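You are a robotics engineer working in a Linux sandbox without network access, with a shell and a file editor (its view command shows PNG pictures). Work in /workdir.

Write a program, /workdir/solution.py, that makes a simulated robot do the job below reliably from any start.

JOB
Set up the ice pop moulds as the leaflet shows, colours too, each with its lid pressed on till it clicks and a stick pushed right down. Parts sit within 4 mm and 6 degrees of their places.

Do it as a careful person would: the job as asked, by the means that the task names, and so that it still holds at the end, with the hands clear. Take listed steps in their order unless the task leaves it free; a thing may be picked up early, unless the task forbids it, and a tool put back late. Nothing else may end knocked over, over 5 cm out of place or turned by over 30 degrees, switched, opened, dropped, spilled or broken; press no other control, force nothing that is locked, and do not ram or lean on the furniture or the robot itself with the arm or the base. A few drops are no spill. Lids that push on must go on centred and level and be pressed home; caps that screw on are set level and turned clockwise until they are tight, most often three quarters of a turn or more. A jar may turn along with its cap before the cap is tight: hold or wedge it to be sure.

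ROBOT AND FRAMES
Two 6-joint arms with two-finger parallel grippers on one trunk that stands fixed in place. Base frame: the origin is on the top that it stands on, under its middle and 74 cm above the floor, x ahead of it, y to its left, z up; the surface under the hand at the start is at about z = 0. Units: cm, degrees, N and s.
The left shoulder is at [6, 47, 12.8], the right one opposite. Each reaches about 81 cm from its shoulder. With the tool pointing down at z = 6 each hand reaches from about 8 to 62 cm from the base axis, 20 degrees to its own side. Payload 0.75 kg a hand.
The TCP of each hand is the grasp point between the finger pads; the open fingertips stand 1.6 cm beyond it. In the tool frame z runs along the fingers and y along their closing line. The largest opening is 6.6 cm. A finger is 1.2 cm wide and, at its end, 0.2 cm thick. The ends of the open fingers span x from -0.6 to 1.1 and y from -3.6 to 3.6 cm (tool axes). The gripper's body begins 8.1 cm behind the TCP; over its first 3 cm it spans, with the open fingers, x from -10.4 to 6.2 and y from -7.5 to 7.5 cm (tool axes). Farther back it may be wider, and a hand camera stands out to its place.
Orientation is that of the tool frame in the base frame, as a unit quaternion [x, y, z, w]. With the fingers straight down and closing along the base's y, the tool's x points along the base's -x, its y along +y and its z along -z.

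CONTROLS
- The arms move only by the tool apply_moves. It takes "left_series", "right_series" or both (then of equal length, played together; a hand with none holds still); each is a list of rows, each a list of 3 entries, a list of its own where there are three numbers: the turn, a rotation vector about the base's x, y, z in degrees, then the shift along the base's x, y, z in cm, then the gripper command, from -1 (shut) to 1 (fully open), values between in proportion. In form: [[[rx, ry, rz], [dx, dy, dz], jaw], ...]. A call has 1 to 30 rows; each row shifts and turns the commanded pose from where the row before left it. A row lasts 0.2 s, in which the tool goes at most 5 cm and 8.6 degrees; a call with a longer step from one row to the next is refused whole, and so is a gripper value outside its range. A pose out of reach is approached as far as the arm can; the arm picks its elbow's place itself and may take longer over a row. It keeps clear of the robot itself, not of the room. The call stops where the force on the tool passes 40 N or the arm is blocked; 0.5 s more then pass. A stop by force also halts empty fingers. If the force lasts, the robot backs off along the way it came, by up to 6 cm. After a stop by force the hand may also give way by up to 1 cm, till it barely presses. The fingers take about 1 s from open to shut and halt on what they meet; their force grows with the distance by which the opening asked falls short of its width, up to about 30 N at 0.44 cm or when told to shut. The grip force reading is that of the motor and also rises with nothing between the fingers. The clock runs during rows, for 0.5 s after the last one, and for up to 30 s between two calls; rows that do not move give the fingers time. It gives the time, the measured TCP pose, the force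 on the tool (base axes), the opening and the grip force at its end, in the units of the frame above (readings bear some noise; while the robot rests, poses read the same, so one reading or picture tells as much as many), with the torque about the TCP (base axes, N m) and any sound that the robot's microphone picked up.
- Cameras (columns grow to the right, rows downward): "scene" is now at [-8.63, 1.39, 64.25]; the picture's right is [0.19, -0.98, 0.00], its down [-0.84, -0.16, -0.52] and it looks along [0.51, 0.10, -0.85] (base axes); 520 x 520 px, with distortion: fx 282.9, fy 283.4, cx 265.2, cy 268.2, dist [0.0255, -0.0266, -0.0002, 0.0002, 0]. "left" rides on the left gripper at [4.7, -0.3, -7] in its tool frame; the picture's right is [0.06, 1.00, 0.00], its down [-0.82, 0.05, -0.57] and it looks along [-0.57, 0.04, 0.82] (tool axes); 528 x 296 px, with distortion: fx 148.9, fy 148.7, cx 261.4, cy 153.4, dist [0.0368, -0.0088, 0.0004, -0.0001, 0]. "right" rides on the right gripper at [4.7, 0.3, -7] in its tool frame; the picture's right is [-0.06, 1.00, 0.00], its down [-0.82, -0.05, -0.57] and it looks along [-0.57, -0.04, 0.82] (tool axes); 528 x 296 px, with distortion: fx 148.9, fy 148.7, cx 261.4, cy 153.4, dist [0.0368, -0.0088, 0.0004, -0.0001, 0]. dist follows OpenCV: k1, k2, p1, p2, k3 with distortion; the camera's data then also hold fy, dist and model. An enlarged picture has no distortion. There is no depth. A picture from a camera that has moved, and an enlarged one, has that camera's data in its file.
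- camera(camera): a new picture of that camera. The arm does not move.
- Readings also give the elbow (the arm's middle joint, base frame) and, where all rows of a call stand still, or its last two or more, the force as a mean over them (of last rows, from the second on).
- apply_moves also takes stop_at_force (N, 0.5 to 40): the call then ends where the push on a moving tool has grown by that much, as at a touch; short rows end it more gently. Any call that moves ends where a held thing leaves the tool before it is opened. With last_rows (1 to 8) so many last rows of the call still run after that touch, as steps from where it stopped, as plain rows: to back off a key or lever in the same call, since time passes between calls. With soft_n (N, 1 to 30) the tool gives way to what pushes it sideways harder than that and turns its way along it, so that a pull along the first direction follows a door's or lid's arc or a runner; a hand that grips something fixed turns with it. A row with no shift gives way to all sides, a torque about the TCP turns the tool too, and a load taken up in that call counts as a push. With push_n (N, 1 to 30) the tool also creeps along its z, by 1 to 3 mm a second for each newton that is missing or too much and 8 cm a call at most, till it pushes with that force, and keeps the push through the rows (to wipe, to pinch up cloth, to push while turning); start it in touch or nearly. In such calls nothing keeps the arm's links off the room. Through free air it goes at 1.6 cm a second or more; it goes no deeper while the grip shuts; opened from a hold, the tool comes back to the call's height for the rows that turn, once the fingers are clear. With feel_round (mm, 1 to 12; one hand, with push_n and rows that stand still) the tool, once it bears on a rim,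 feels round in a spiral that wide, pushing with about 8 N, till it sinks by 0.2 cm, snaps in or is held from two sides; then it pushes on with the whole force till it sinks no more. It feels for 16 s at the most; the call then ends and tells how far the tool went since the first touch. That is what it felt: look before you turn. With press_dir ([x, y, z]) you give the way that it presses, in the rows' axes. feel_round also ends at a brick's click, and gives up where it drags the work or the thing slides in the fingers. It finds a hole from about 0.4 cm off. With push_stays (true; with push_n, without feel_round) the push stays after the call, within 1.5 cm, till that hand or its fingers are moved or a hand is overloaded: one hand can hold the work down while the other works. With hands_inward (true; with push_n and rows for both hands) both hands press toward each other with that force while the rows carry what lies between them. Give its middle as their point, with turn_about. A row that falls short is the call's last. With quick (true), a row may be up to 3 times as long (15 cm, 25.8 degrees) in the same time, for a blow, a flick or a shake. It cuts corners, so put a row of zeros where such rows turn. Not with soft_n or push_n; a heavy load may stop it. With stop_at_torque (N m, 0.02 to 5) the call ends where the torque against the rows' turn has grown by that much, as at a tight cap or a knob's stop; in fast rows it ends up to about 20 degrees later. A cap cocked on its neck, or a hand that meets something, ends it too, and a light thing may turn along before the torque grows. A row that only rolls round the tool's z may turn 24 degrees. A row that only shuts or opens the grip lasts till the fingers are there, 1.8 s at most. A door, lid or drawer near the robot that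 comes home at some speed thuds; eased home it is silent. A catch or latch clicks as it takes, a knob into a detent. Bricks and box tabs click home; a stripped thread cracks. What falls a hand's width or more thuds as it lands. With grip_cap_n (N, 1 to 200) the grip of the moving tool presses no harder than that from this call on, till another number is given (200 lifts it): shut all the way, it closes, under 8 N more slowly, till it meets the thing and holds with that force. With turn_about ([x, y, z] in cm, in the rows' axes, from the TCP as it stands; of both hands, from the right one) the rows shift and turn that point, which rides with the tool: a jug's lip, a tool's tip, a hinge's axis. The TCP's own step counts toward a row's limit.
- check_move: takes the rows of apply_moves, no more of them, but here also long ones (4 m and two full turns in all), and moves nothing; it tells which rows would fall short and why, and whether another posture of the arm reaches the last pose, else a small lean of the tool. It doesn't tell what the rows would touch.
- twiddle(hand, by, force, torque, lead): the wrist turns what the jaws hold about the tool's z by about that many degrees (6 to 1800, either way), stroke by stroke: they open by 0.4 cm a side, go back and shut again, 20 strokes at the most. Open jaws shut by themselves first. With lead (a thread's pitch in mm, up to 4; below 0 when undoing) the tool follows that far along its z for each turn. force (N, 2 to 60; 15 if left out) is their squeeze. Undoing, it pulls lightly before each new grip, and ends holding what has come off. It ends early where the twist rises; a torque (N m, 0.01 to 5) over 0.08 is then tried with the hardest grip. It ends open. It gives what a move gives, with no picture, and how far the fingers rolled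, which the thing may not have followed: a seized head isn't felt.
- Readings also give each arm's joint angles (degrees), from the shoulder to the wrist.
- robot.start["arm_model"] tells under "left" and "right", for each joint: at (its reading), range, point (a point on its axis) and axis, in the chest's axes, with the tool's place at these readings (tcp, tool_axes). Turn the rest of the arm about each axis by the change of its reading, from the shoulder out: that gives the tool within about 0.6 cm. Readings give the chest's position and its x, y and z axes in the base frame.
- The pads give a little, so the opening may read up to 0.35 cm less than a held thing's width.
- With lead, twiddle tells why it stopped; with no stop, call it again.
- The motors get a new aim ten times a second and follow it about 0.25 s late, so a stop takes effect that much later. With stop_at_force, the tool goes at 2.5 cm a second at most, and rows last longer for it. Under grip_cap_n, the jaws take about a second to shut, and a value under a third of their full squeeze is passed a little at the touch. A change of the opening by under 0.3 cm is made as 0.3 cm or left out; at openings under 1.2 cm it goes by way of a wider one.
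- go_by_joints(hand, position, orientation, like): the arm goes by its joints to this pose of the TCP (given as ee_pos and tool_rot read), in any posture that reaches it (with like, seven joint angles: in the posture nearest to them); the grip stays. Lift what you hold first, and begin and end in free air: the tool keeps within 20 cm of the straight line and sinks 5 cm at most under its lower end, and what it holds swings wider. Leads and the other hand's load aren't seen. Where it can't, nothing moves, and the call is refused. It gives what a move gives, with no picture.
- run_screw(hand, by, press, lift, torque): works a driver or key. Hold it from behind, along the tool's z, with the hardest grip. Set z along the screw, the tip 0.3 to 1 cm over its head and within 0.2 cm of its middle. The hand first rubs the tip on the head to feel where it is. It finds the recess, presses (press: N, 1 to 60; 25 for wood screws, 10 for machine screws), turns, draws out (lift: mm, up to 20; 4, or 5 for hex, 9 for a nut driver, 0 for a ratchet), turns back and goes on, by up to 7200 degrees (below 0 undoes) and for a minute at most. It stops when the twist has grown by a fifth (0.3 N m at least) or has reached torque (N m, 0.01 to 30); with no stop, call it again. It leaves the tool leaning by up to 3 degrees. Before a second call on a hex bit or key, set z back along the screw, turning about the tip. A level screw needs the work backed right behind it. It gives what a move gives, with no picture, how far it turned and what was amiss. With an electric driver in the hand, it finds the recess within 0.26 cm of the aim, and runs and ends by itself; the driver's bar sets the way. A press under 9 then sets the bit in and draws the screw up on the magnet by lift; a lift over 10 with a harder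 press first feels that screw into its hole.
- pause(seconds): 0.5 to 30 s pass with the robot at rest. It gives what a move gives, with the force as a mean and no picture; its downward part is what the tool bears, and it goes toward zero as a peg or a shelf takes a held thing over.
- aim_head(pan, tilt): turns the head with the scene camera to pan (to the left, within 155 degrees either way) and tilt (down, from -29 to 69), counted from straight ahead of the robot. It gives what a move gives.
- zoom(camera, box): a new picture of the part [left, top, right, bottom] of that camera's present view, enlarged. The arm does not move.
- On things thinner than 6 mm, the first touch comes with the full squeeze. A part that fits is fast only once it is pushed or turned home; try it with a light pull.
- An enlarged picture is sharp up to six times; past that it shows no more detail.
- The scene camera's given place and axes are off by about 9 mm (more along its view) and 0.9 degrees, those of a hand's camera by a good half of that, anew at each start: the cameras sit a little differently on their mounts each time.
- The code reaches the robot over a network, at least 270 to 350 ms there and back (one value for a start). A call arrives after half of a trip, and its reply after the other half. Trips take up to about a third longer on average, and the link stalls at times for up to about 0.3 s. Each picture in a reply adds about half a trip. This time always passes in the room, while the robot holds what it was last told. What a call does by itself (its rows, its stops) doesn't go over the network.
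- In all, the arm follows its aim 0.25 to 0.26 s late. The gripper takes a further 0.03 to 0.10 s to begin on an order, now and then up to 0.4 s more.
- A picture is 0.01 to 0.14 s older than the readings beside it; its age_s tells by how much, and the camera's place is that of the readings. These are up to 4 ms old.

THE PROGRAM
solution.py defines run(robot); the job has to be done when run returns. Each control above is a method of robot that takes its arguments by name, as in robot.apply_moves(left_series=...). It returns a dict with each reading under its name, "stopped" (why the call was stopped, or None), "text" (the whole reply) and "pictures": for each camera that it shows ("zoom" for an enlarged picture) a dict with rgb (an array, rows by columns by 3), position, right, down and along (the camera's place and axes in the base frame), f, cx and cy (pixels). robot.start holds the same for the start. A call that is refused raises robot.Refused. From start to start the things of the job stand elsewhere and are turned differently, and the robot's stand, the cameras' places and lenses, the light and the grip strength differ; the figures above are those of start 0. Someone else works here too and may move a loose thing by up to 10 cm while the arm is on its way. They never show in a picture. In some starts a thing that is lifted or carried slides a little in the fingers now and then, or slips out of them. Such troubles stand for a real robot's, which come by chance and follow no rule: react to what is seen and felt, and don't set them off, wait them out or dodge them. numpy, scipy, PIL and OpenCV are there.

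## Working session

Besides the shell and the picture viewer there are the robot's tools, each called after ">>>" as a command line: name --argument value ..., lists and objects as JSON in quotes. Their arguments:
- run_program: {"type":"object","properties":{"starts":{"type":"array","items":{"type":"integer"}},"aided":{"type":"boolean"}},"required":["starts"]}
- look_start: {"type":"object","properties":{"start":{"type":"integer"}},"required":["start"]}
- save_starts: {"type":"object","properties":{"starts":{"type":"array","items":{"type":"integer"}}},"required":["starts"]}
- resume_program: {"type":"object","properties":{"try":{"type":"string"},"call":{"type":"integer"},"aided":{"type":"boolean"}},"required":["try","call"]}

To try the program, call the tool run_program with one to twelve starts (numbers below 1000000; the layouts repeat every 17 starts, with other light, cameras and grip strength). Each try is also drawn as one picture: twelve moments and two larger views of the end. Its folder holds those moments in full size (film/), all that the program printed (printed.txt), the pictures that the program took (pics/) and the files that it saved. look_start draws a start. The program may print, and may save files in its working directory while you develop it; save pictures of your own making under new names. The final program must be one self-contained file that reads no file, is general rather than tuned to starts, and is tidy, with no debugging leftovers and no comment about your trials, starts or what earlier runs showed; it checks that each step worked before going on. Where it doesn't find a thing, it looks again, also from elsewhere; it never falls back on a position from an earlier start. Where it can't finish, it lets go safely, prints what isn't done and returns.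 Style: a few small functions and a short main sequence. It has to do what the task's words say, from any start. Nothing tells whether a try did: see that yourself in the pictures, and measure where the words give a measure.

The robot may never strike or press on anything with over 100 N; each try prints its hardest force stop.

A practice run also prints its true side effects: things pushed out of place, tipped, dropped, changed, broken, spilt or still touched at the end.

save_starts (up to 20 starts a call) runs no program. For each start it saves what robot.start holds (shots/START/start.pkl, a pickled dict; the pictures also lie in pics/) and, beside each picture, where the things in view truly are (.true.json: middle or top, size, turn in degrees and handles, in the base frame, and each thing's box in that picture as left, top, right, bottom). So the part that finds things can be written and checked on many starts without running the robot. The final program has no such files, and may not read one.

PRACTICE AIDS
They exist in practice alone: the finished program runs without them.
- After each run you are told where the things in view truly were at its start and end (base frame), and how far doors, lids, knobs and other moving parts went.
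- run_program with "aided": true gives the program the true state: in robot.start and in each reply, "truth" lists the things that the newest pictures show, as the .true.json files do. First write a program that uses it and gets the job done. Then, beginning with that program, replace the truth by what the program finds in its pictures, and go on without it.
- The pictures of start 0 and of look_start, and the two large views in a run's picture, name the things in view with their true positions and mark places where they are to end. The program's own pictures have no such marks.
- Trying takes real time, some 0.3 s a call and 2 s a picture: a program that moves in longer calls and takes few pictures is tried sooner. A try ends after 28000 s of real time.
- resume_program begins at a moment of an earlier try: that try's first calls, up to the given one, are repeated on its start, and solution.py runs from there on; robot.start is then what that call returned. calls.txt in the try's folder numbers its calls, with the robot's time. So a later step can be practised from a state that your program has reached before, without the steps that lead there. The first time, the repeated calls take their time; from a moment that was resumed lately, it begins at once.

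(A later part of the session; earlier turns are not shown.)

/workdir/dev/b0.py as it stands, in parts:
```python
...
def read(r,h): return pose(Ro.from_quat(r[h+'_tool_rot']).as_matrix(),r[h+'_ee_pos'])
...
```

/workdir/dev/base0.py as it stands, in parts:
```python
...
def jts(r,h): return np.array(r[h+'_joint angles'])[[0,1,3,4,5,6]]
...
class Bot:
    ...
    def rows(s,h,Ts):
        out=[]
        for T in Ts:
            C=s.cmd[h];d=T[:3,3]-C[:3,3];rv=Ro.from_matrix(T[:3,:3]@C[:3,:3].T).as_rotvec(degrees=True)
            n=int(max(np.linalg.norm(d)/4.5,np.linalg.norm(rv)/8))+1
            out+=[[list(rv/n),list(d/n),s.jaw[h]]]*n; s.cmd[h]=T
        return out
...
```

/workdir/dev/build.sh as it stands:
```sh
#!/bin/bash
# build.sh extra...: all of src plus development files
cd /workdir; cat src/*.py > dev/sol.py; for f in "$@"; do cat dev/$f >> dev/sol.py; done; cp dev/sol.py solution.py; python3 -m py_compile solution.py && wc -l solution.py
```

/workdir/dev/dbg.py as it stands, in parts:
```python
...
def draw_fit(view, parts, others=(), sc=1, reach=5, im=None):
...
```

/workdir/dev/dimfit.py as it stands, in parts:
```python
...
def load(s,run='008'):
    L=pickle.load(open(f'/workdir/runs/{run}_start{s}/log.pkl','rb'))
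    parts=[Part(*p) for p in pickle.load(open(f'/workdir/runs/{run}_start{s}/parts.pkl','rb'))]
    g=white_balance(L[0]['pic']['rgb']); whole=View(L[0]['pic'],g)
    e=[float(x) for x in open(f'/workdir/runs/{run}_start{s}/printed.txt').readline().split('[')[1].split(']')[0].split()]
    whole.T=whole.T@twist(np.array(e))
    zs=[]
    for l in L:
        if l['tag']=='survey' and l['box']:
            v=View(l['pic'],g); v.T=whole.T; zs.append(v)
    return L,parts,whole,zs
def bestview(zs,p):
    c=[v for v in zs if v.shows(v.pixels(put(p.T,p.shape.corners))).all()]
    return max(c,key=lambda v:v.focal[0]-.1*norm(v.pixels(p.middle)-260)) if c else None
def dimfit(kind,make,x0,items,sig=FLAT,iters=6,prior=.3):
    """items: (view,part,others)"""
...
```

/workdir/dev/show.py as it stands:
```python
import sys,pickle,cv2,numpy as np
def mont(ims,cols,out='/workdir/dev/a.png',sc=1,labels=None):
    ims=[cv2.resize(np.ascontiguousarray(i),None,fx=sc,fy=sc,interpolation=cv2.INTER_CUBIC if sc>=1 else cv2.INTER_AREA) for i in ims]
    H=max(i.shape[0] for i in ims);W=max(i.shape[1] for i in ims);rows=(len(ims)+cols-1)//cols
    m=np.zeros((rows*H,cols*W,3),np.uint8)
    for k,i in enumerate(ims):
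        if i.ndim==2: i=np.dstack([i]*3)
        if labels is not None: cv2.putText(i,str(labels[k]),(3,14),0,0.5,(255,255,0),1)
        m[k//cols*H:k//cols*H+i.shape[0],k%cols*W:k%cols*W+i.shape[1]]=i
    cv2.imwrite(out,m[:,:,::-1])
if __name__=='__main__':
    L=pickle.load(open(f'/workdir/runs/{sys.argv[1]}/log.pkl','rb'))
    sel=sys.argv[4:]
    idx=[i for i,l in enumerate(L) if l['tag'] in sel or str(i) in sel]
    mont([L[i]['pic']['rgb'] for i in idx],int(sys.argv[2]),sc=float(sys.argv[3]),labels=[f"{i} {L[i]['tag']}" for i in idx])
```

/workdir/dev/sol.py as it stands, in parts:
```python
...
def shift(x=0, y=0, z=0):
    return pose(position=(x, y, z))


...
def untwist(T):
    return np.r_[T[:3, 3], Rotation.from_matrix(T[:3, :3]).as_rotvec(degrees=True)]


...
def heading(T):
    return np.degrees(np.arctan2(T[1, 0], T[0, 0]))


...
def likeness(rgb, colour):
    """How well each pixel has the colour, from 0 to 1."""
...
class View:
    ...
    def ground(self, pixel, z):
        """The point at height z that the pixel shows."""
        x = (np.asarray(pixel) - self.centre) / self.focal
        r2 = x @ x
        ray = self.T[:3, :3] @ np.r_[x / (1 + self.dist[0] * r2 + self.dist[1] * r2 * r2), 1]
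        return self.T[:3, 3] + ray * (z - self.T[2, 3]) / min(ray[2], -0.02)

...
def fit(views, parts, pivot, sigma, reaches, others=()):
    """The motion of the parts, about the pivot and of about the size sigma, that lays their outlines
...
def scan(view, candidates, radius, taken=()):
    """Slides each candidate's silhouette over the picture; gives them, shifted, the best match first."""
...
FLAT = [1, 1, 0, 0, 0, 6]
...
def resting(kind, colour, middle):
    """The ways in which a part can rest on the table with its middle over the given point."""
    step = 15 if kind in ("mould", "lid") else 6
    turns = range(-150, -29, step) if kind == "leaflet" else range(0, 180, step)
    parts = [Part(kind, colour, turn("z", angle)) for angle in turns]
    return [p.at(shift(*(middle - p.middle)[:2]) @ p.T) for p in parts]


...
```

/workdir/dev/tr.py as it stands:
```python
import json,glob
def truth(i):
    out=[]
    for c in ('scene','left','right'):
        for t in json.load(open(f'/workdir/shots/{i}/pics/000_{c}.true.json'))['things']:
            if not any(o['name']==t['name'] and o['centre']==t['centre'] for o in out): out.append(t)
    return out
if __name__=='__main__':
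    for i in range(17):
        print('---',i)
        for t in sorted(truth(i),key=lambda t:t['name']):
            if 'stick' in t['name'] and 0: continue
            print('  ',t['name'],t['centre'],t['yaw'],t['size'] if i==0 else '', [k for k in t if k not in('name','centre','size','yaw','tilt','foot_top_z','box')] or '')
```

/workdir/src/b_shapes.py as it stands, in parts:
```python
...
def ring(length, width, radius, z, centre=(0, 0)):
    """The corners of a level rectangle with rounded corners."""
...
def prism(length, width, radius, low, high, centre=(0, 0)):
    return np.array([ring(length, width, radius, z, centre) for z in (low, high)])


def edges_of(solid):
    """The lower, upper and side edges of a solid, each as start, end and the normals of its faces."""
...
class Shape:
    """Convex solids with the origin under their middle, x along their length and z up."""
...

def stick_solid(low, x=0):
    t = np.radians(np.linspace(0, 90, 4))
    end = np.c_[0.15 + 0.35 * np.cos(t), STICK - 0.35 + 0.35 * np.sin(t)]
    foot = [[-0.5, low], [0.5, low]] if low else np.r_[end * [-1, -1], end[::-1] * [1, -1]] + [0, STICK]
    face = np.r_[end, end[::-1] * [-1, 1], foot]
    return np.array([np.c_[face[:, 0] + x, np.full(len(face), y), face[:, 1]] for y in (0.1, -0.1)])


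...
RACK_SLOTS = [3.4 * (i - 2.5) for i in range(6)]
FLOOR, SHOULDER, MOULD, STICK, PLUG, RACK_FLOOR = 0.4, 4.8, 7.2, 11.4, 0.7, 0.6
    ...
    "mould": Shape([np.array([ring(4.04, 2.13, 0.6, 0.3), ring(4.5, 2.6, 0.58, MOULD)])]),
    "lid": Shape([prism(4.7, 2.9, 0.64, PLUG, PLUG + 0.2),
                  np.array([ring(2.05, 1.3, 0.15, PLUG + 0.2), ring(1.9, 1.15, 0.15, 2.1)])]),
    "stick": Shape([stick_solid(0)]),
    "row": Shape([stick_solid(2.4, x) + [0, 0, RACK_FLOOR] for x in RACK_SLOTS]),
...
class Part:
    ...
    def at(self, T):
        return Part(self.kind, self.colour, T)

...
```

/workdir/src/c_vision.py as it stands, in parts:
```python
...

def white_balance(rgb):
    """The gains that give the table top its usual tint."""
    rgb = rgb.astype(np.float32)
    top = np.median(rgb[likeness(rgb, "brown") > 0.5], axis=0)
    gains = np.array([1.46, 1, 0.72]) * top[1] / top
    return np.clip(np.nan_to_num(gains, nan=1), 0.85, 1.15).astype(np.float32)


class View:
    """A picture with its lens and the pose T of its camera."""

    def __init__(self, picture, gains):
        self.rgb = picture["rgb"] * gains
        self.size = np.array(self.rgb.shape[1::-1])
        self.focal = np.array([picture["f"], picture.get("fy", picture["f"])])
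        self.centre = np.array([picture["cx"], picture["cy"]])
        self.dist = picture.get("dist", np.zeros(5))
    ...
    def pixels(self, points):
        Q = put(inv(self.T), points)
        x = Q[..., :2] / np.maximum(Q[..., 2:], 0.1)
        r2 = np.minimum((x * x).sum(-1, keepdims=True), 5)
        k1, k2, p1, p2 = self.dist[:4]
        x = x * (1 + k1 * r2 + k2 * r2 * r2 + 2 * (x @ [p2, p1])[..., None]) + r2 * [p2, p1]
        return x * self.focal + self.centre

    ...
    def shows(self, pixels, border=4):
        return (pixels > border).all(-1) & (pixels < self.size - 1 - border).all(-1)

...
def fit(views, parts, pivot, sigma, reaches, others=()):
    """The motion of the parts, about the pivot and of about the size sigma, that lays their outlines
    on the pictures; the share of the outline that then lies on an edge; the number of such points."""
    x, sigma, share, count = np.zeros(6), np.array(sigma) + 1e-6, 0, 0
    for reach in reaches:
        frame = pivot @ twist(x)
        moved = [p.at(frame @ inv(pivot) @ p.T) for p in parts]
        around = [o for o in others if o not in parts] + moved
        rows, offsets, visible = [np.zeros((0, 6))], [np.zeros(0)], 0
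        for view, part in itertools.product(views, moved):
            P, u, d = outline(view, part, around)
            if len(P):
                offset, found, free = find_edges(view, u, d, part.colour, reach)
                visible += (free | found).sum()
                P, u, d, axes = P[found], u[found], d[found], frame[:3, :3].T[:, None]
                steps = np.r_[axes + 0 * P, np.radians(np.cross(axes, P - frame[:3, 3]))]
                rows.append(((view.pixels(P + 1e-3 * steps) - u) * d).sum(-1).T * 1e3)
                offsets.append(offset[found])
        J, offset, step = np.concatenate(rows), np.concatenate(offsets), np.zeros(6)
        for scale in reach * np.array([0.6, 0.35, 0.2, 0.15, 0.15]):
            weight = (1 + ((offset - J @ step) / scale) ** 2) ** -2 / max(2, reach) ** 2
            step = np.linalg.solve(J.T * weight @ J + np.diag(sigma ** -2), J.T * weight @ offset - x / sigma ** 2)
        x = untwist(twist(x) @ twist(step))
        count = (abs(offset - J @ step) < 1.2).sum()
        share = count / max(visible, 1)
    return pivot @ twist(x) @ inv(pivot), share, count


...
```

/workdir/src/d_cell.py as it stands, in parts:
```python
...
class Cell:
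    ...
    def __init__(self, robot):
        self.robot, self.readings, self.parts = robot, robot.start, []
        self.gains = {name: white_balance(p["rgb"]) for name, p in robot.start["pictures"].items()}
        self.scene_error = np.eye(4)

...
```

View /workdir/dev/a.png

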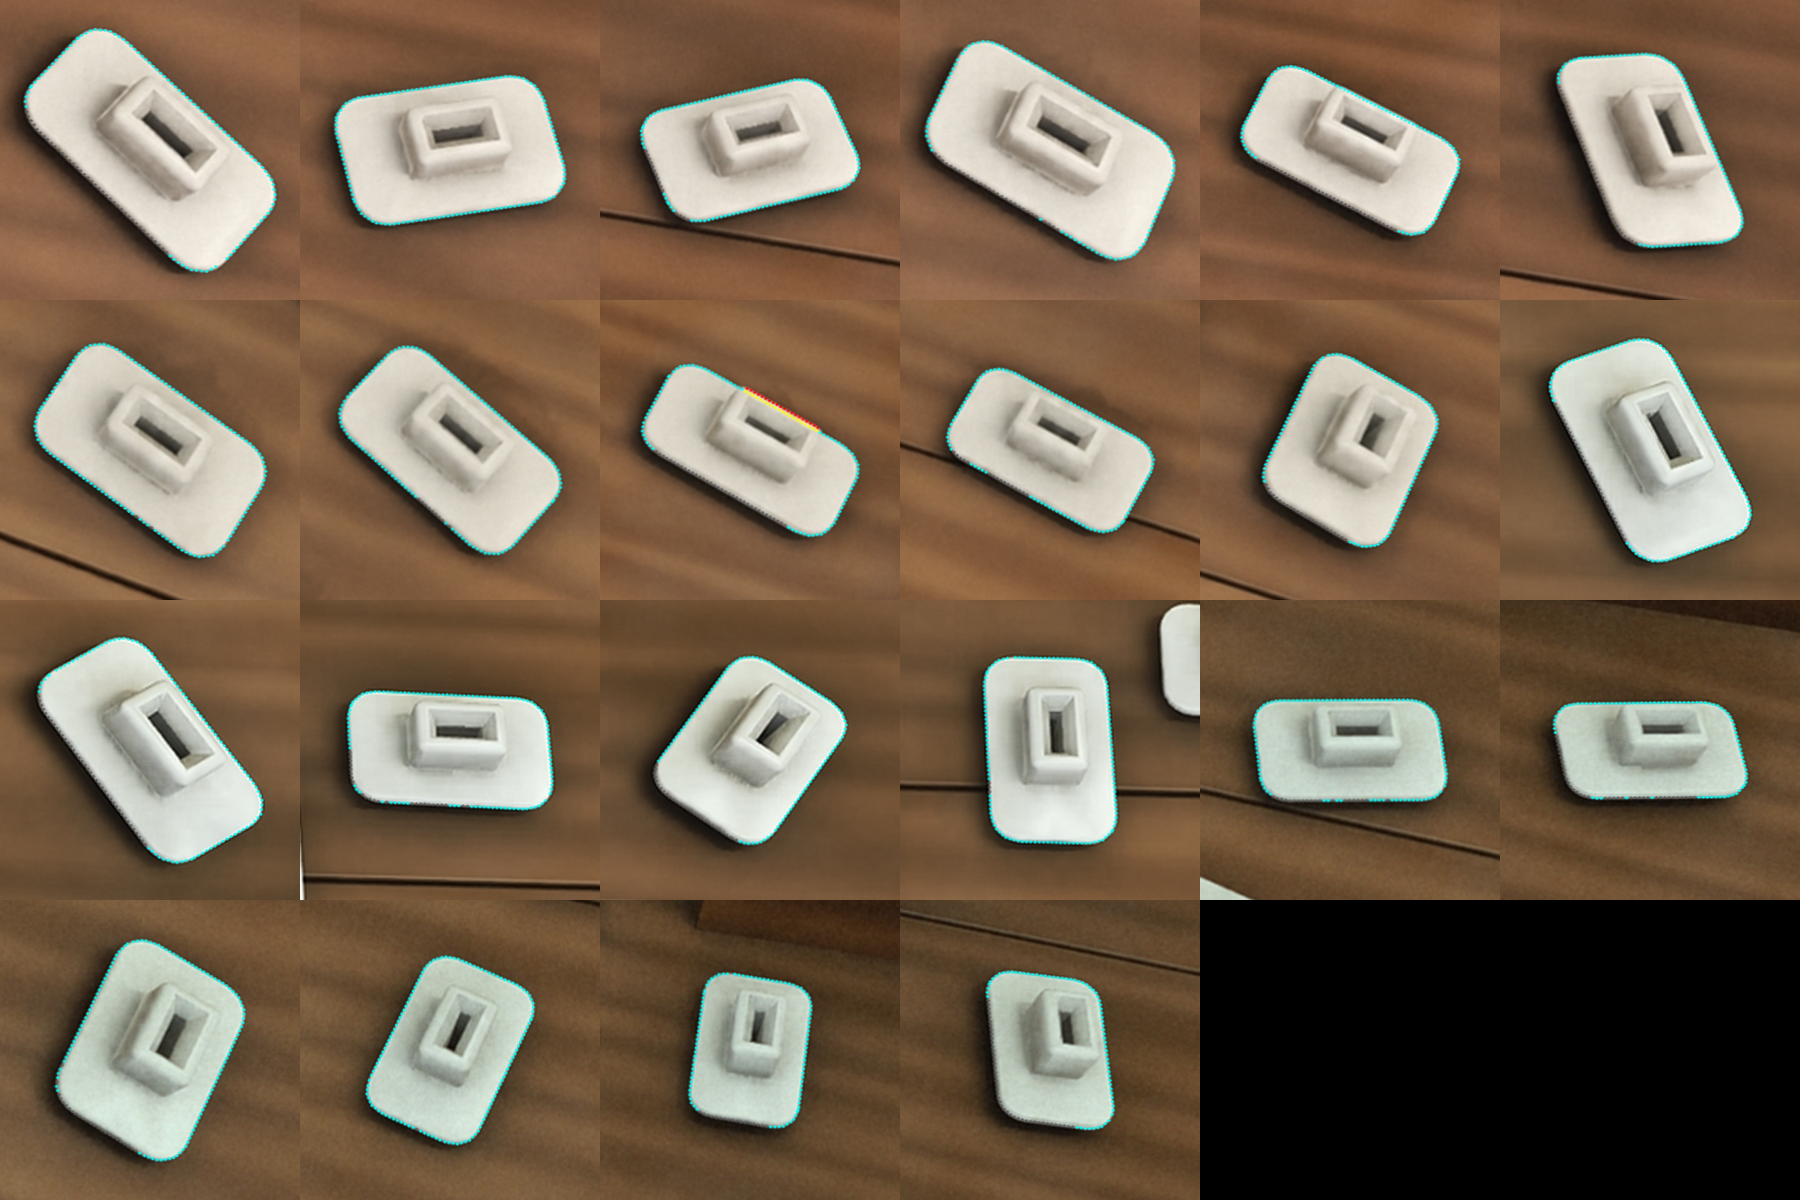

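```bash
cd /workdir; python3 - <<'E'
s=open('src/b_shapes.py').read()
s=s.replace('''    "lid": Shape([prism(4.7, 2.9, 0.64, PLUG, PLUG + 0.2),
                  np.array([ring(2.05, 1.3, 0.15, PLUG + 0.2), ring(1.9, 1.15, 0.15, 2.1)])]),
''','''    "lid": lid_shape(),
''')
s=s.replace('''def stick_solid''','''def lid_shape():
    flange = prism(4.86, 2.98, 0.67, PLUG, PLUG + 0.18)
    return Shape([flange, prism(1.95, 1.2, 0.15, PLUG + 0.18, 2.1)], edges_of(flange))


def stick_solid''')
open('src/b_shapes.py','w').write(s)
E
dev/build.sh dbg.py; cat > dev/s4.py <<'E'
from dimfit import *
for s in (0,1,2,3): print([(t['tilt'],t['yaw']) for t in truth(s) if 'stick' in t['name']])
ims=[]
for s,i in ((0,10),(6,10),(15,10)):
    L,parts,whole,zs=load(s); v=zs[i]
    gs=resting('row','wood',v.ground([260,260],7.5))
    for g in scan(v,gs,100)[:3]:
        m,sh,c=fit([v],[g],g.T,FLAT,(14,9,7)); g=g.at(m@g.T); print(s,sh,c,g.T[:2,3],heading(g.T))
    st=[]
    for x in RACK_SLOTS:
        p=Part('stick','wood',g.T@shift(x,0,.6)); m,sh,c=fit([v],[p],p.T,[.3,.3,0,2,2,3],(7,4,3),[Part('rack','brown',g.T)]); p.T=m@p.T; st.append(p); print('   ',round(sh,2),c,p.middle,untwist(inv(g.T)@p.T))
    ims.append(draw_fit(v,st,[Part('rack','brown',g.T)],1.3)); ims.append(cv2.resize((likeness(v.rgb,'wood')*255).astype(np.uint8),None,fx=1.3,fy=1.3))
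mont(ims[::2]+ims[1::2],3)
E
cd dev; python3 s4.py
```

```text
475 solution.py
[(1, -67.0), (1, -67.0), (1, -67.0), (1, -67.0), (1, -67.0), (1, -67.0)]
[(1, -84.0), (1, -84.0), (1, -84.0), (1, -84.0), (1, -84.0), (1, -84.0)]
[(1, -59.0), (1, -59.0), (1, -59.0), (1, -59.0), (1, -59.0), (1, -59.0)]
[(1, -100.0), (1, -100.0), (1, -100.0), (1, -100.0), (1, -100.0), (1, -100.0)]
0 0.33076923076923076 86 [ 42.03 -22.91] 113.87451123430846
0 0.3346153846153846 87 [ 42.8  -23.19] 112.48330505090978
0 0.1076923076923077 28 [ 43.13 -21.82] 156.51052531429104
    0.0 0 [ 50.92 -25.21   6.3 ] [-8.5  0.   0.6 -0.  -0.  -0. ]
    0.1 12 [ 47.8  -23.85   6.3 ] [-5.1   0.    0.6   0.02 -0.   -0.  ]
    0.15 18 [ 44.69 -22.48   6.3 ] [-1.7  -0.01  0.6   0.09 -0.    0.01]
    0.21 24 [ 41.58 -21.11   6.3 ] [ 1.7  -0.04  0.6   0.01 -0.    0.04]
    0.17 19 [ 38.44 -19.81   6.3 ] [ 5.1   0.04  0.6   0.15 -0.   -0.03]
    0.13 14 [ 35.33 -18.44   6.3 ] [ 8.5   0.01  0.6   0.04 -0.   -0.04]
6 0.8115384615384615 211 [ 49.74 -13.46] 84.1928149549148
6 0.7461538461538462 194 [ 49.9 -13.5] 82.88844557796895
6 0.7346153846153847 191 [ 49.03 -13.31] 87.44072919830526
    0.95 122 [ 48.56 -21.78   6.3 ] [-8.52  0.05  0.6  -0.33  0.33  0.18]
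    0.96 121 [ 48.88 -18.4    6.3 ] [-5.1  -0.04  0.6   0.36  0.08  0.15]
    0.92 112 [ 48.89 -14.99   6.3 ] [-1.68  0.03  0.6  -0.36 -0.09  0.09]
    0.82 99 [ 49.18 -11.58   6.3 ] [ 1.74 -0.04  0.6   0.26 -0.03 -0.02]
    0.81 95 [49.3  -8.21  6.3 ] [ 5.1  -0.03  0.6   0.18 -0.01 -0.12]
    0.77 90 [49.45 -4.87  6.3 ] [ 8.46 -0.02  0.6   0.17 -0.15 -0.22]
15 0.11392405063291139 27 [ 40.77 -17.96] 39.18024685130372
15 0.16143497757847533 36 [ 41.67 -18.39] 43.09710289694811
15 0.10504201680672269 25 [ 41.14 -17.69] 31.68702526536285
    0.02 3 [ 33.93 -22.12   6.3 ] [-8.48  0.01  0.6  -0.07  0.12  0.  ]
    0.08 11 [ 36.84 -20.3    6.3 ] [-5.06  0.02  0.6  -0.18  0.3   0.03]
    0.09 12 [ 39.65 -18.6    6.3 ] [-1.74 -0.01  0.6  -0.13 -0.1   0.01]
    0.12 16 [ 42.54 -16.92   6.3 ] [ 1.64 -0.05  0.6   0.35 -0.42  0.04]
    0.48 58 [ 45.49 -15.02   6.3 ] [ 5.08 -0.03  0.6  -0.14  0.25 -0.28]
    0.04 3 [ 48.38 -13.19   6.3 ] [ 8.52  0.02  0.6  -0.07  0.07 -0.01]
```

View /workdir/dev/a.png

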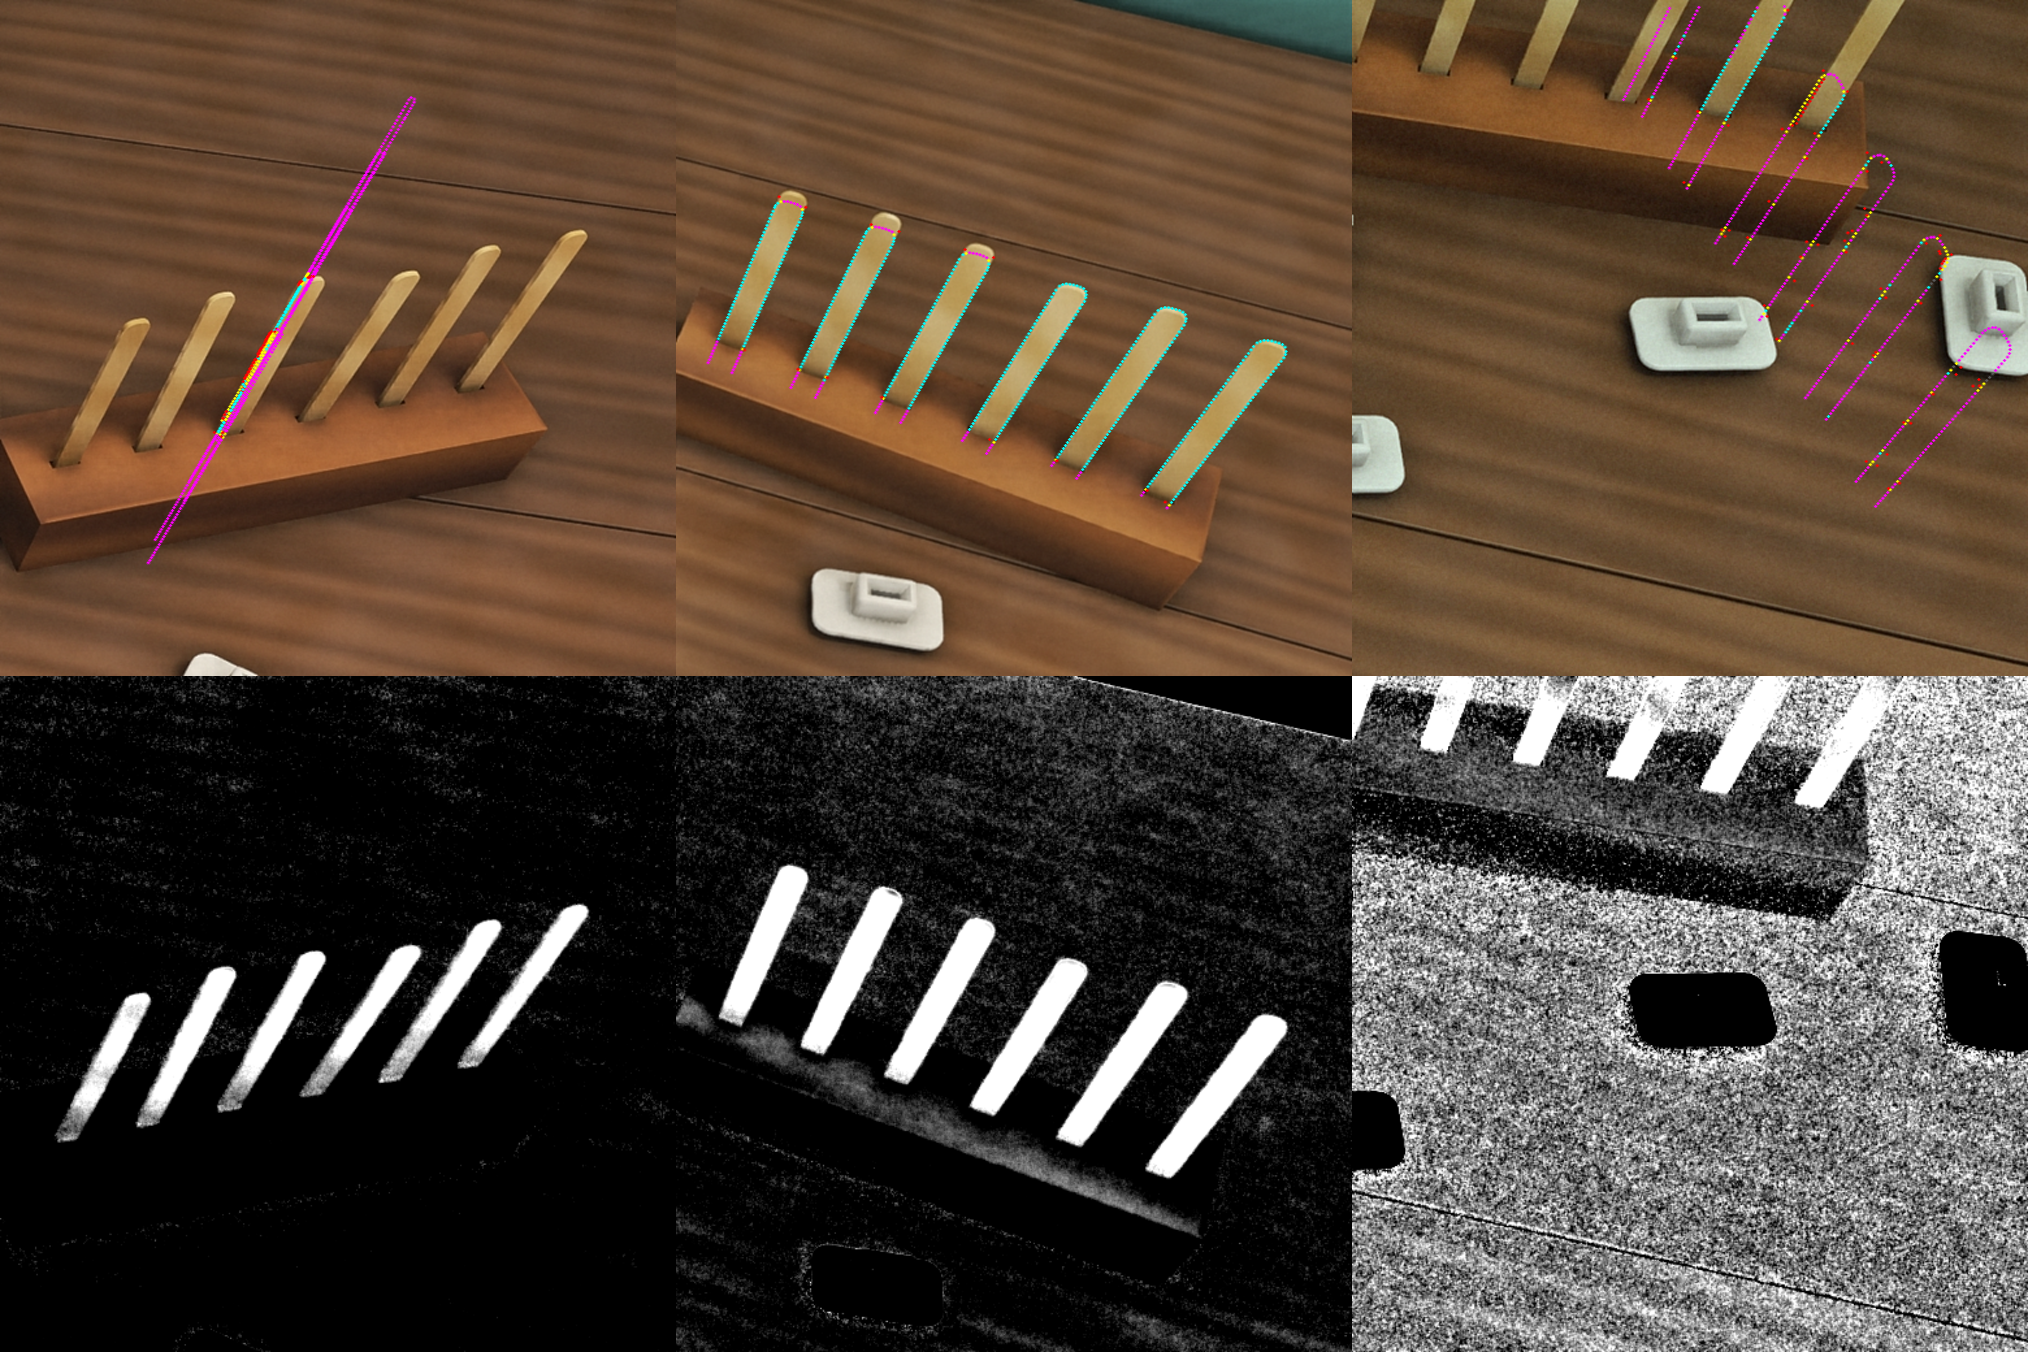

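```bash
cd /workdir/dev; ls ../shots; cat > s5.py <<'E'
from dimfit import *
def med(rgb):
    rgb=rgb.astype(np.float32); m=likeness(rgb,'brown')>.5; t=np.median(rgb[m],0); return np.r_[t[0]/t[1],t[2]/t[1],t[1],m.mean()]
def wh(rgb):
    rgb=rgb.astype(np.float32); m=(likeness(rgb,'white')>.5)&(rgb.min(2)>120)&(rgb.max(2)<250)
    if m.sum()<100: return None
    t=np.median(rgb[m],0); return np.r_[t[0]/t[1],t[2]/t[1],t[1]]
for s in (15,0):
    L=pickle.load(open(f'/workdir/runs/008_start{s}/log.pkl','rb'))
    for i in (0,1,3,5,8,10,11,12,14,22,25,28,42,45): print(s,i,L[i]['cam'],L[i]['box'],med(L[i]['pic']['rgb']),wh(L[i]['pic']['rgb']))
for s in range(17):
    st=pickle.load(open(f'/workdir/shots/{s}/start.pkl','rb'))
    print(s,*[med(st['pictures'][c]['rgb']) for c in ('scene','left','right')],wh(st['pictures']['scene']['rgb']))
E
python3 s5.py
```

```text
0
1
10
11
12
13
14
15
16
2
3
4
5
6
7
8
9
15 0 scene None [ 1.71  0.71 76.    0.52] [  1.11   0.93 178.  ]
15 1 scene [221, 146, 322, 248] [ 1.58  0.64 69.    0.67] [  1.11   0.89 173.  ]
15 3 scene [190, 212, 307, 329] [ 1.58  0.66 76.    0.72] [  1.09   0.97 158.  ]
15 5 scene [71, 181, 157, 268] [ 1.57  0.64 61.    0.81] None
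15 8 scene [150, 197, 236, 283] [ 1.58  0.61 66.    0.83] None
15 10 scene [283, 208, 370, 295] [ 1.6   0.65 77.    0.91] [  1.1    0.92 204.  ]
15 11 scene [331, 193, 418, 280] [ 1.6   0.63 73.    0.95] [  1.1    0.92 204.  ]
15 12 scene [368, 280, 455, 367] [ 1.57  0.66 89.    0.96] [  1.1    0.92 210.  ]
15 14 scene [280, 183, 367, 269] [ 1.58  0.62 72.    0.84] [  1.1    0.92 203.  ]
15 22 left None [ 1.45  0.69 96.    0.43] [  1.06   0.88 185.  ]
15 25 left None [ 1.41  0.7  96.    0.48] [  1.05   0.91 163.  ]
15 28 left None [ 1.41  0.7  93.    0.46] [  1.06   0.92 159.  ]
15 42 right None [ 1.41  0.69 81.    0.45] [  0.95   1.03 186.  ]
15 45 right None [ 1.37  0.68 92.    0.57] [  0.99   0.98 191.  ]
0 0 scene None [ 1.46  0.73 79.    0.5 ] [  1.04   0.97 183.  ]
0 1 scene [203, 179, 310, 285] [ 1.46  0.71 70.    0.5 ] [  1.06   0.95 184.  ]
0 3 scene [206, 361, 365, 520] [ 1.43  0.79 92.    0.61] [  1.05   0.99 141.  ]
0 5 scene [49, 201, 136, 288] [ 1.45  0.72 67.    0.89] None
0 8 scene [86, 229, 172, 316] [ 1.45  0.71 66.    0.74] None
0 10 scene [166, 284, 253, 370] [ 1.45  0.71 77.    0.77] [  1.05   1.   158.  ]
0 11 scene [351, 181, 450, 280] [ 1.43  0.7  74.    0.99] [  1.03   0.96 219.  ]
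0 12 scene [239, 121, 325, 208] [ 1.42  0.69 65.    0.44] [  1.05   0.95 191.  ]
0 14 scene [356, 314, 443, 400] [ 1.43  0.74 96.    0.92] [  1.03   0.97 217.  ]
0 22 left None [ 1.44  0.73 91.    0.45] [  1.05   0.97 202.  ]
0 25 left None [ 1.45  0.73 92.    0.45] [  1.05   0.97 205.  ]
0 28 left None [ 1.45  0.74 91.    0.44] [  1.04   0.97 215.  ]
0 42 right None [ 1.49  0.69 85.    0.58] [  1.09   0.94 188.  ]
0 45 right None [ 1.52  0.7  87.    0.43] [  1.08   0.96 186.  ]
0 [ 1.47  0.73 83.    0.46] [ 1.43  0.75 95.    0.42] [ 1.48  0.71 96.    0.49] [  1.05   0.96 182.  ]
1 [ 1.46  0.72 79.    0.37] [ 1.4   0.69 97.    0.41] [ 1.41  0.67 99.    0.49] [  1.     0.92 168.  ]
2 [ 1.54  0.74 69.    0.41] [ 1.42  0.74 89.    0.49] [  1.39   0.73 113.     0.5 ] [  1.06   0.93 163.  ]
3 [ 1.38  0.7  66.    0.39] [ 1.46  0.67 97.    0.45] [ 1.43  0.66 77.    0.42] [  0.97   0.99 143.  ]
4 [ 1.66  0.69 77.    0.52] [ 1.49  0.68 90.    0.49] [  1.5    0.63 102.     0.55] [  1.08   0.93 170.  ]
5 [ 1.57  0.69 98.    0.54] [ 1.46  0.7  94.    0.47] [ 1.51  0.67 92.    0.5 ] [  1.07   0.87 198.  ]
6 [ 1.51  0.72 83.    0.49] [ 1.38  0.75 97.    0.43] [  1.32   0.71 115.     0.46] [  1.04   0.94 186.  ]
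7 [ 1.52  0.72 93.    0.48] [  1.36   0.7  100.     0.45] [  1.35   0.69 127.     0.49] [  1.04   0.9  178.  ]
8 [ 1.57  0.73 77.    0.52] [ 1.42  0.72 98.    0.48] [  1.46   0.71 118.     0.48] [  1.09   0.92 177.  ]
9 [ 1.44  0.74 80.    0.42] [ 1.34  0.76 88.    0.45] [  1.38   0.73 108.     0.49] [  1.01   1.01 179.  ]
10 [ 1.46  0.7  71.    0.38] [ 1.41  0.67 86.    0.45] [ 1.45  0.65 96.    0.51] [  0.98   0.96 158.  ]
11 [ 1.33  0.77 79.    0.36] [  1.43   0.71 103.     0.45] [  1.38   0.71 100.     0.53] [  0.91   1.03 191.  ]
12 [ 1.61  0.73 70.    0.52] [ 1.44  0.74 70.    0.47] [ 1.41  0.72 90.    0.47] [  1.09   0.92 160.  ]
13 [ 1.51  0.71 84.    0.46] [ 1.45  0.64 87.    0.41] [  1.37   0.67 101.     0.46] [  1.05   0.87 187.  ]
14 [ 1.53  0.71 78.    0.43] [ 1.48  0.68 85.    0.45] [ 1.47  0.7  88.    0.46] [  1.08   0.98 157.  ]
15 [ 1.71  0.71 79.    0.5 ] [ 1.44  0.69 99.    0.49] [ 1.41  0.71 82.    0.27] [  1.12   0.91 174.  ]
16 [ 1.69  0.71 70.    0.53] [ 1.39  0.7  94.    0.47] [  1.43   0.68 101.     0.44] [  1.04   0.92 171.  ]
```

```bash
cd /workdir; python3 - <<'E'
s=open('src/c_vision.py').read()
a=s.index('def white_balance'); b=s.index('class View')
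s=s[:a]+'''def white_balance(picture):
    """The gains that give the table top its usual tint and brightness."""
    view = View(picture, np.ones(3, np.float32))
    u = view.pixels(np.mgrid[8:56, -40:41, 0:1].reshape(3, -1).T)
    column, row = u[view.shows(u)].astype(int).T
    samples = view.rgb[row, column][None]
    samples = samples[likeness(samples, "brown") > 0.5]
    usual = np.float32([120, 82, 58])
    return usual / np.median(samples, axis=0) if len(samples) > 100 else np.ones(3, np.float32)


'''+s[b:]
s=s.replace("count = (abs(offset - J @ step) < 1.2).sum()","count = (abs(offset - J @ step) < 0.4 * reach).sum()")
open('src/c_vision.py','w').write(s)
s=open('src/d_cell.py').read()
s=s.replace('white_balance(p["rgb"])','white_balance(p)')
open('src/d_cell.py','w').write(s)
s=open('dev/dimfit.py').read()
s=s.replace("white_balance(L[0]['pic']['rgb'])","white_balance(L[0]['pic'])")
open('dev/dimfit.py','w').write(s)
E
dev/build.sh dbg.py; cat > dev/s6.py <<'E'
from dimfit import *
from base0 import fk,ik,read,jts
out={};ims=[]
for s in (0,6,13,15):
    L,parts,whole,zs=load(s)
    parts=[p for p in parts if p.kind in('holder','mould','stand')]
    for p in parts:
        if p.kind=='mould':
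            v=bestview(zs,p); g=scan(v,resting('mould',p.colour,p.middle),8)[0]; m,sh,c=fit([v],[g],g.T,FLAT,(14,9,5,3,3),parts); p.T=m@g.T
    for v in zs:
        if v.focal[0]<1500: continue
        g=scan(v,resting('lid','white',v.ground([260,260],1)),30)[0]; m,sh,c=fit([v],[g],g.T,FLAT,(14,9,5,3,3))
        if sh>.7: parts.append(g.at(m@g.T))
    use=[p for p in parts if p.kind!='stand']
    for h in ('left','right'):
        cal=[l for l in L if l['tag']=='cal' and l['cam']==h]; g=white_balance(cal[0]['pic']); corr=np.eye(4); rows=[]
        for l in cal:
            best=None
            for c0 in (corr,np.eye(4)):
                v=View(l['pic'],g); C=v.T.copy(); v.T=C@c0
                m,sh,c=fit([v],use,v.T,[1.5,1.5,1.5,4,4,4],(28,20,14,9,5,3,3),parts); v.T=inv(m)@v.T
                if best is None or c>best[2]: best=(v,sh,c)
            v,sh,c=best; R=read(l['state'],h); M=inv(R)@C; true=v.T@inv(M)
            if sh>.6: corr=inv(C)@v.T
            print(s,h,round(sh,2),c,jts(l['state'],h).round(),'dp',true[:3,3]-R[:3,3],'dr',untwist(true@inv(R))[3:])
            rows.append(dict(sh=sh,c=c,cam=v.T,M=M,R=R,q=jts(l['state'],h),cmd=l['cmd'],f=l['state'][h+'_force']))
            if s==15: ims.append(draw_fit(v,use,parts,1))
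        out[s,h]=rows
pickle.dump(out,open('cal.pkl','wb')); mont(ims[::2],4,sc=.9)
E
cd dev; python3 s6.py | awk 'NR<=32 || (NR>96)'
```

```text
478 solution.py
0 left 0.94 346 [56. 12. 83.  0. 85. 56.] dp [0.14 1.27 0.4 ] dr [ 2.75  2.82 -2.44]
0 left 0.89 237 [55. 12. 83.  1. 85. 10.] dp [0.03 1.28 0.33] dr [ 2.81  3.   -2.49]
0 left 0.91 327 [ 55.  13.  82.   1.  87. -35.] dp [-0.26  1.35  0.33] dr [ 2.9   2.72 -2.45]
0 left 0.82 239 [ 55.  14.  81.   1.  88. -74.] dp [-0.26  1.43  0.5 ] dr [ 3.21  2.86 -2.42]
0 left 0.9 244 [55. 14. 82.  1. 86. 10.] dp [-0.01  1.31  0.3 ] dr [ 2.67  2.93 -2.47]
0 left 0.95 231 [55. 15. 84. -4. 56. 12.] dp [-0.05  1.39 -0.12] dr [ 3.53  2.   -2.16]
0 left 0.89 338 [54. 34. 52.  1. 95.  9.] dp [0.   1.31 0.37] dr [ 2.8   3.01 -2.51]
0 left 0.92 253 [ 61.  25.  69. -18.  77.  63.] dp [ 0.19  1.38 -0.03] dr [ 3.97  1.92 -0.97]
0 left 0.93 97 [ 49.  23.  73.  15.  72. -44.] dp [-0.48  1.35  0.03] dr [ 2.32  1.91 -3.17]
0 left 0.86 385 [ 44. -16. 117.   1.  79.  24.] dp [-0.18  1.05  0.18] dr [ 2.16  3.32 -2.52]
0 left 0.81 274 [ 52. -10. 112. -10.  89. -46.] dp [-0.35  0.99  0.57] dr [ 3.4   3.46 -1.51]
0 left 0.79 259 [ 34. -20. 122.  15.  74. -69.] dp [-0.74  0.94  0.19] dr [ 1.66  2.94 -3.29]
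0 left 0.95 256 [73. 27. 63.  1. 91.  3.] dp [0.26 1.4  0.48] dr [ 3.4   1.89 -2.4 ]
0 left 0.86 395 [73. 27. 63. -0. 90. 73.] dp [0.61 1.53 0.53] dr [ 3.17  2.02 -2.43]
0 left 0.88 309 [ 74.  27.  63.  -1.  91. 114.] dp [0.67 1.64 0.56] dr [ 3.13  1.82 -2.31]
0 left 0.93 136 [74. 11. 92. -1. 54.  4.] dp [ 0.01  1.34 -0.18] dr [ 3.64  0.4  -1.92]
0 right 0.9 194 [56. 12. 82. -0. 85. 56.] dp [-0.92  0.03  0.44] dr [ 0.4   0.26 -0.37]
0 right 0.91 395 [55. 13. 82.  1. 85. 10.] dp [-0.71 -0.09  0.32] dr [ 0.24 -1.04 -0.35]
0 right 0.93 321 [ 55.  13.  82.   1.  86. -35.] dp [-0.26  0.19  0.24] dr [ 0.49 -1.16 -0.39]
0 right 0.94 348 [ 55.  14.  81.   1.  87. -74.] dp [-0.1   0.68  0.3 ] dr [ 0.63 -1.32 -0.47]
0 right 0.89 377 [55. 14. 82.  1. 85. 10.] dp [-0.72 -0.07  0.32] dr [ 0.22 -1.11 -0.35]
0 right 0.87 195 [56. 15. 84. -5. 57. 12.] dp [-0.92 -0.13  0.2 ] dr [ 0.64 -0.89 -0.18]
0 right 0.82 200 [54. 34. 51.  1. 95. 10.] dp [-0.81 -0.02  0.39] dr [ 0.11 -1.1  -0.51]
0 right 0.86 239 [ 61.  26.  69. -18.  77.  63.] dp [-1.51  0.23  0.25] dr [ 0.54 -0.95 -0.12]
0 right 0.85 181 [ 49.  23.  74.  15.  71. -44.] dp [-0.02  0.14  0.08] dr [ 0.27 -0.5  -0.36]
0 right 0.92 218 [ 45. -16. 117.   0.  78.  24.] dp [-0.9  -0.09  0.34] dr [-0.16 -1.   -0.22]
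0 right 0.98 181 [ 52.  -9. 112. -10.  88. -46.] dp [0.06 0.38 0.32] dr [ 0.55 -1.15  0.09]
0 right 0.95 252 [ 34. -20. 122.  15.  74. -69.] dp [0.03 0.04 0.13] dr [-0.14 -0.99 -0.46]
0 right 0.91 236 [73. 27. 63.  1. 90.  2.] dp [-0.55  0.06  0.47] dr [ 0.79 -0.81 -0.37]
0 right 0.89 420 [73. 27. 63. -0. 91. 73.] dp [-1.48  0.24  0.4 ] dr [ 0.43 -0.81 -0.48]
0 right 0.9 243 [ 74.  28.  62.  -1.  92. 113.] dp [-1.76  0.68  0.41] dr [ 0.52 -0.72 -0.44]
0 right 0.88 207 [74. 11. 91. -1. 54.  4.] dp [-0.57 -0.08  0.42] dr [ 0.9  -0.4  -0.09]
15 left 0.9 473 [56. 12. 83. -0. 85. 56.] dp [-0.13  1.2  -0.24] dr [-2.51  3.5   1.39]
15 left 0.82 258 [55. 12. 83.  1. 85. 11.] dp [-0.3   1.26 -0.23] dr [-2.11  3.49  1.54]
15 left 0.93 271 [ 55.  13.  82.   1.  86. -34.] dp [-0.19  1.63 -0.11] dr [-1.93  3.64  1.49]
15 left 0.83 100 [ 55.  14.  81.   1.  87. -74.] dp [0.35 1.49 0.06] dr [-1.16  4.32  1.24]
15 left 0.84 261 [55. 14. 82.  1. 86. 10.] dp [-0.35  1.35 -0.26] dr [-2.28  3.38  1.49]
15 left 0.93 293 [56. 15. 84. -4. 56. 12.] dp [ 0.2   1.69 -0.35] dr [-1.96  3.38  1.64]
15 left 0.93 344 [54. 34. 52.  1. 95. 10.] dp [-0.05  1.57 -0.19] dr [-2.37  3.56  0.63]
15 left 0.82 335 [ 61.  26.  69. -18.  77.  63.] dp [ 0.24  1.65 -0.71] dr [-2.04  3.93  1.05]
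15 left 0.89 150 [ 49.  23.  74.  15.  71. -44.] dp [0.1  1.46 0.1 ] dr [-1.95  2.84  1.55]
15 left 0.88 387 [ 45. -16. 117.   1.  78.  24.] dp [-0.48  0.9  -0.32] dr [-3.03  2.93  1.88]
15 left 0.81 297 [ 52. -10. 112. -10.  89. -46.] dp [-0.61  1.62 -0.47] dr [-2.18  3.43  2.04]
15 left 0.81 296 [ 34. -20. 122.  15.  74. -69.] dp [-0.12  1.21  0.04] dr [-3.32  2.17  1.9 ]
15 left 0.91 201 [73. 27. 63.  1. 90.  3.] dp [-0.1   1.61 -0.39] dr [-0.81  3.93  1.16]
15 left 0.89 320 [73. 27. 63. -0. 90. 73.] dp [ 0.05  1.41 -0.35] dr [-1.31  4.06  1.02]
15 left 0.9 287 [ 74.  27.  62.  -1.  91. 113.] dp [ 0.32  1.31 -0.36] dr [-1.39  3.92  1.01]
15 left 0.95 183 [74. 11. 91. -1. 54.  4.] dp [ 0.22  1.57 -0.56] dr [-0.65  3.45  2.09]
15 right 0.11 21 [56. 13. 82. -1. 86. 56.] dp [0.51 0.56 0.47] dr [ 1.33 -1.9   0.6 ]
15 right 0.11 40 [56. 14. 82. -1. 85. 11.] dp [0.58 0.68 0.2 ] dr [ 1.18 -1.51 -0.21]
15 right 0.91 344 [ 56.  14.  82.  -0.  85. -34.] dp [ 1.04  2.76 -1.3 ] dr [-3.4  -5.06  0.95]
15 right 0.89 342 [ 56.  13.  82.   0.  85. -75.] dp [ 0.39  2.25 -1.4 ] dr [-3.76 -5.58  0.86]
15 right 0.43 178 [56. 13. 83. -1. 85. 11.] dp [ 2.82  0.39 -0.84] dr [-3.2  -3.79  1.51]
15 right 0.35 67 [56. 15. 84. -7. 57. 14.] dp [ 0.8  -0.13  0.03] dr [-1.71 -2.85 -1.11]
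15 right 0.17 70 [55. 34. 52. -1. 95. 10.] dp [ 0.83 -0.14  0.18] dr [-1.2  -2.32 -1.52]
15 right 0.16 46 [ 61.  27.  68. -19.  79.  63.] dp [0.94 0.01 0.67] dr [ 0.5  -2.51 -1.25]
15 right 0.92 393 [ 50.  22.  75.  14.  69. -43.] dp [ 0.37  3.03 -1.53] dr [-4.02 -4.38  0.99]
15 right 0.67 99 [ 46. -16. 117.  -1.  79.  25.] dp [ 3.78  1.87 -1.33] dr [-3.08 -3.05  2.31]
15 right 0.23 41 [ 52. -10. 114. -11.  87. -46.] dp [ 0.61 -0.09  0.  ] dr [-0.25 -1.39 -0.73]
15 right 0.91 330 [ 35. -20. 123.  14.  72. -69.] dp [ 0.8   2.17 -1.32] dr [-5.15 -3.34  1.57]
15 right 0.95 377 [73. 27. 63. -0. 90.  3.] dp [ 1.15  3.12 -1.45] dr [-1.75 -5.95  0.28]
15 right 0.34 110 [74. 28. 62. -1. 92. 73.] dp [1.82 1.35 0.33] dr [ 0.24 -4.16  2.03]
15 right 0.1 19 [ 74.  29.  60.  -1.  93. 113.] dp [ 0.29 -0.06  0.32] dr [-0.16 -1.3  -0.05]
15 right 0.9 271 [74. 11. 92. -4. 54.  6.] dp [ 0.66  3.53 -0.8 ] dr [-1.52 -5.09  1.91]
```

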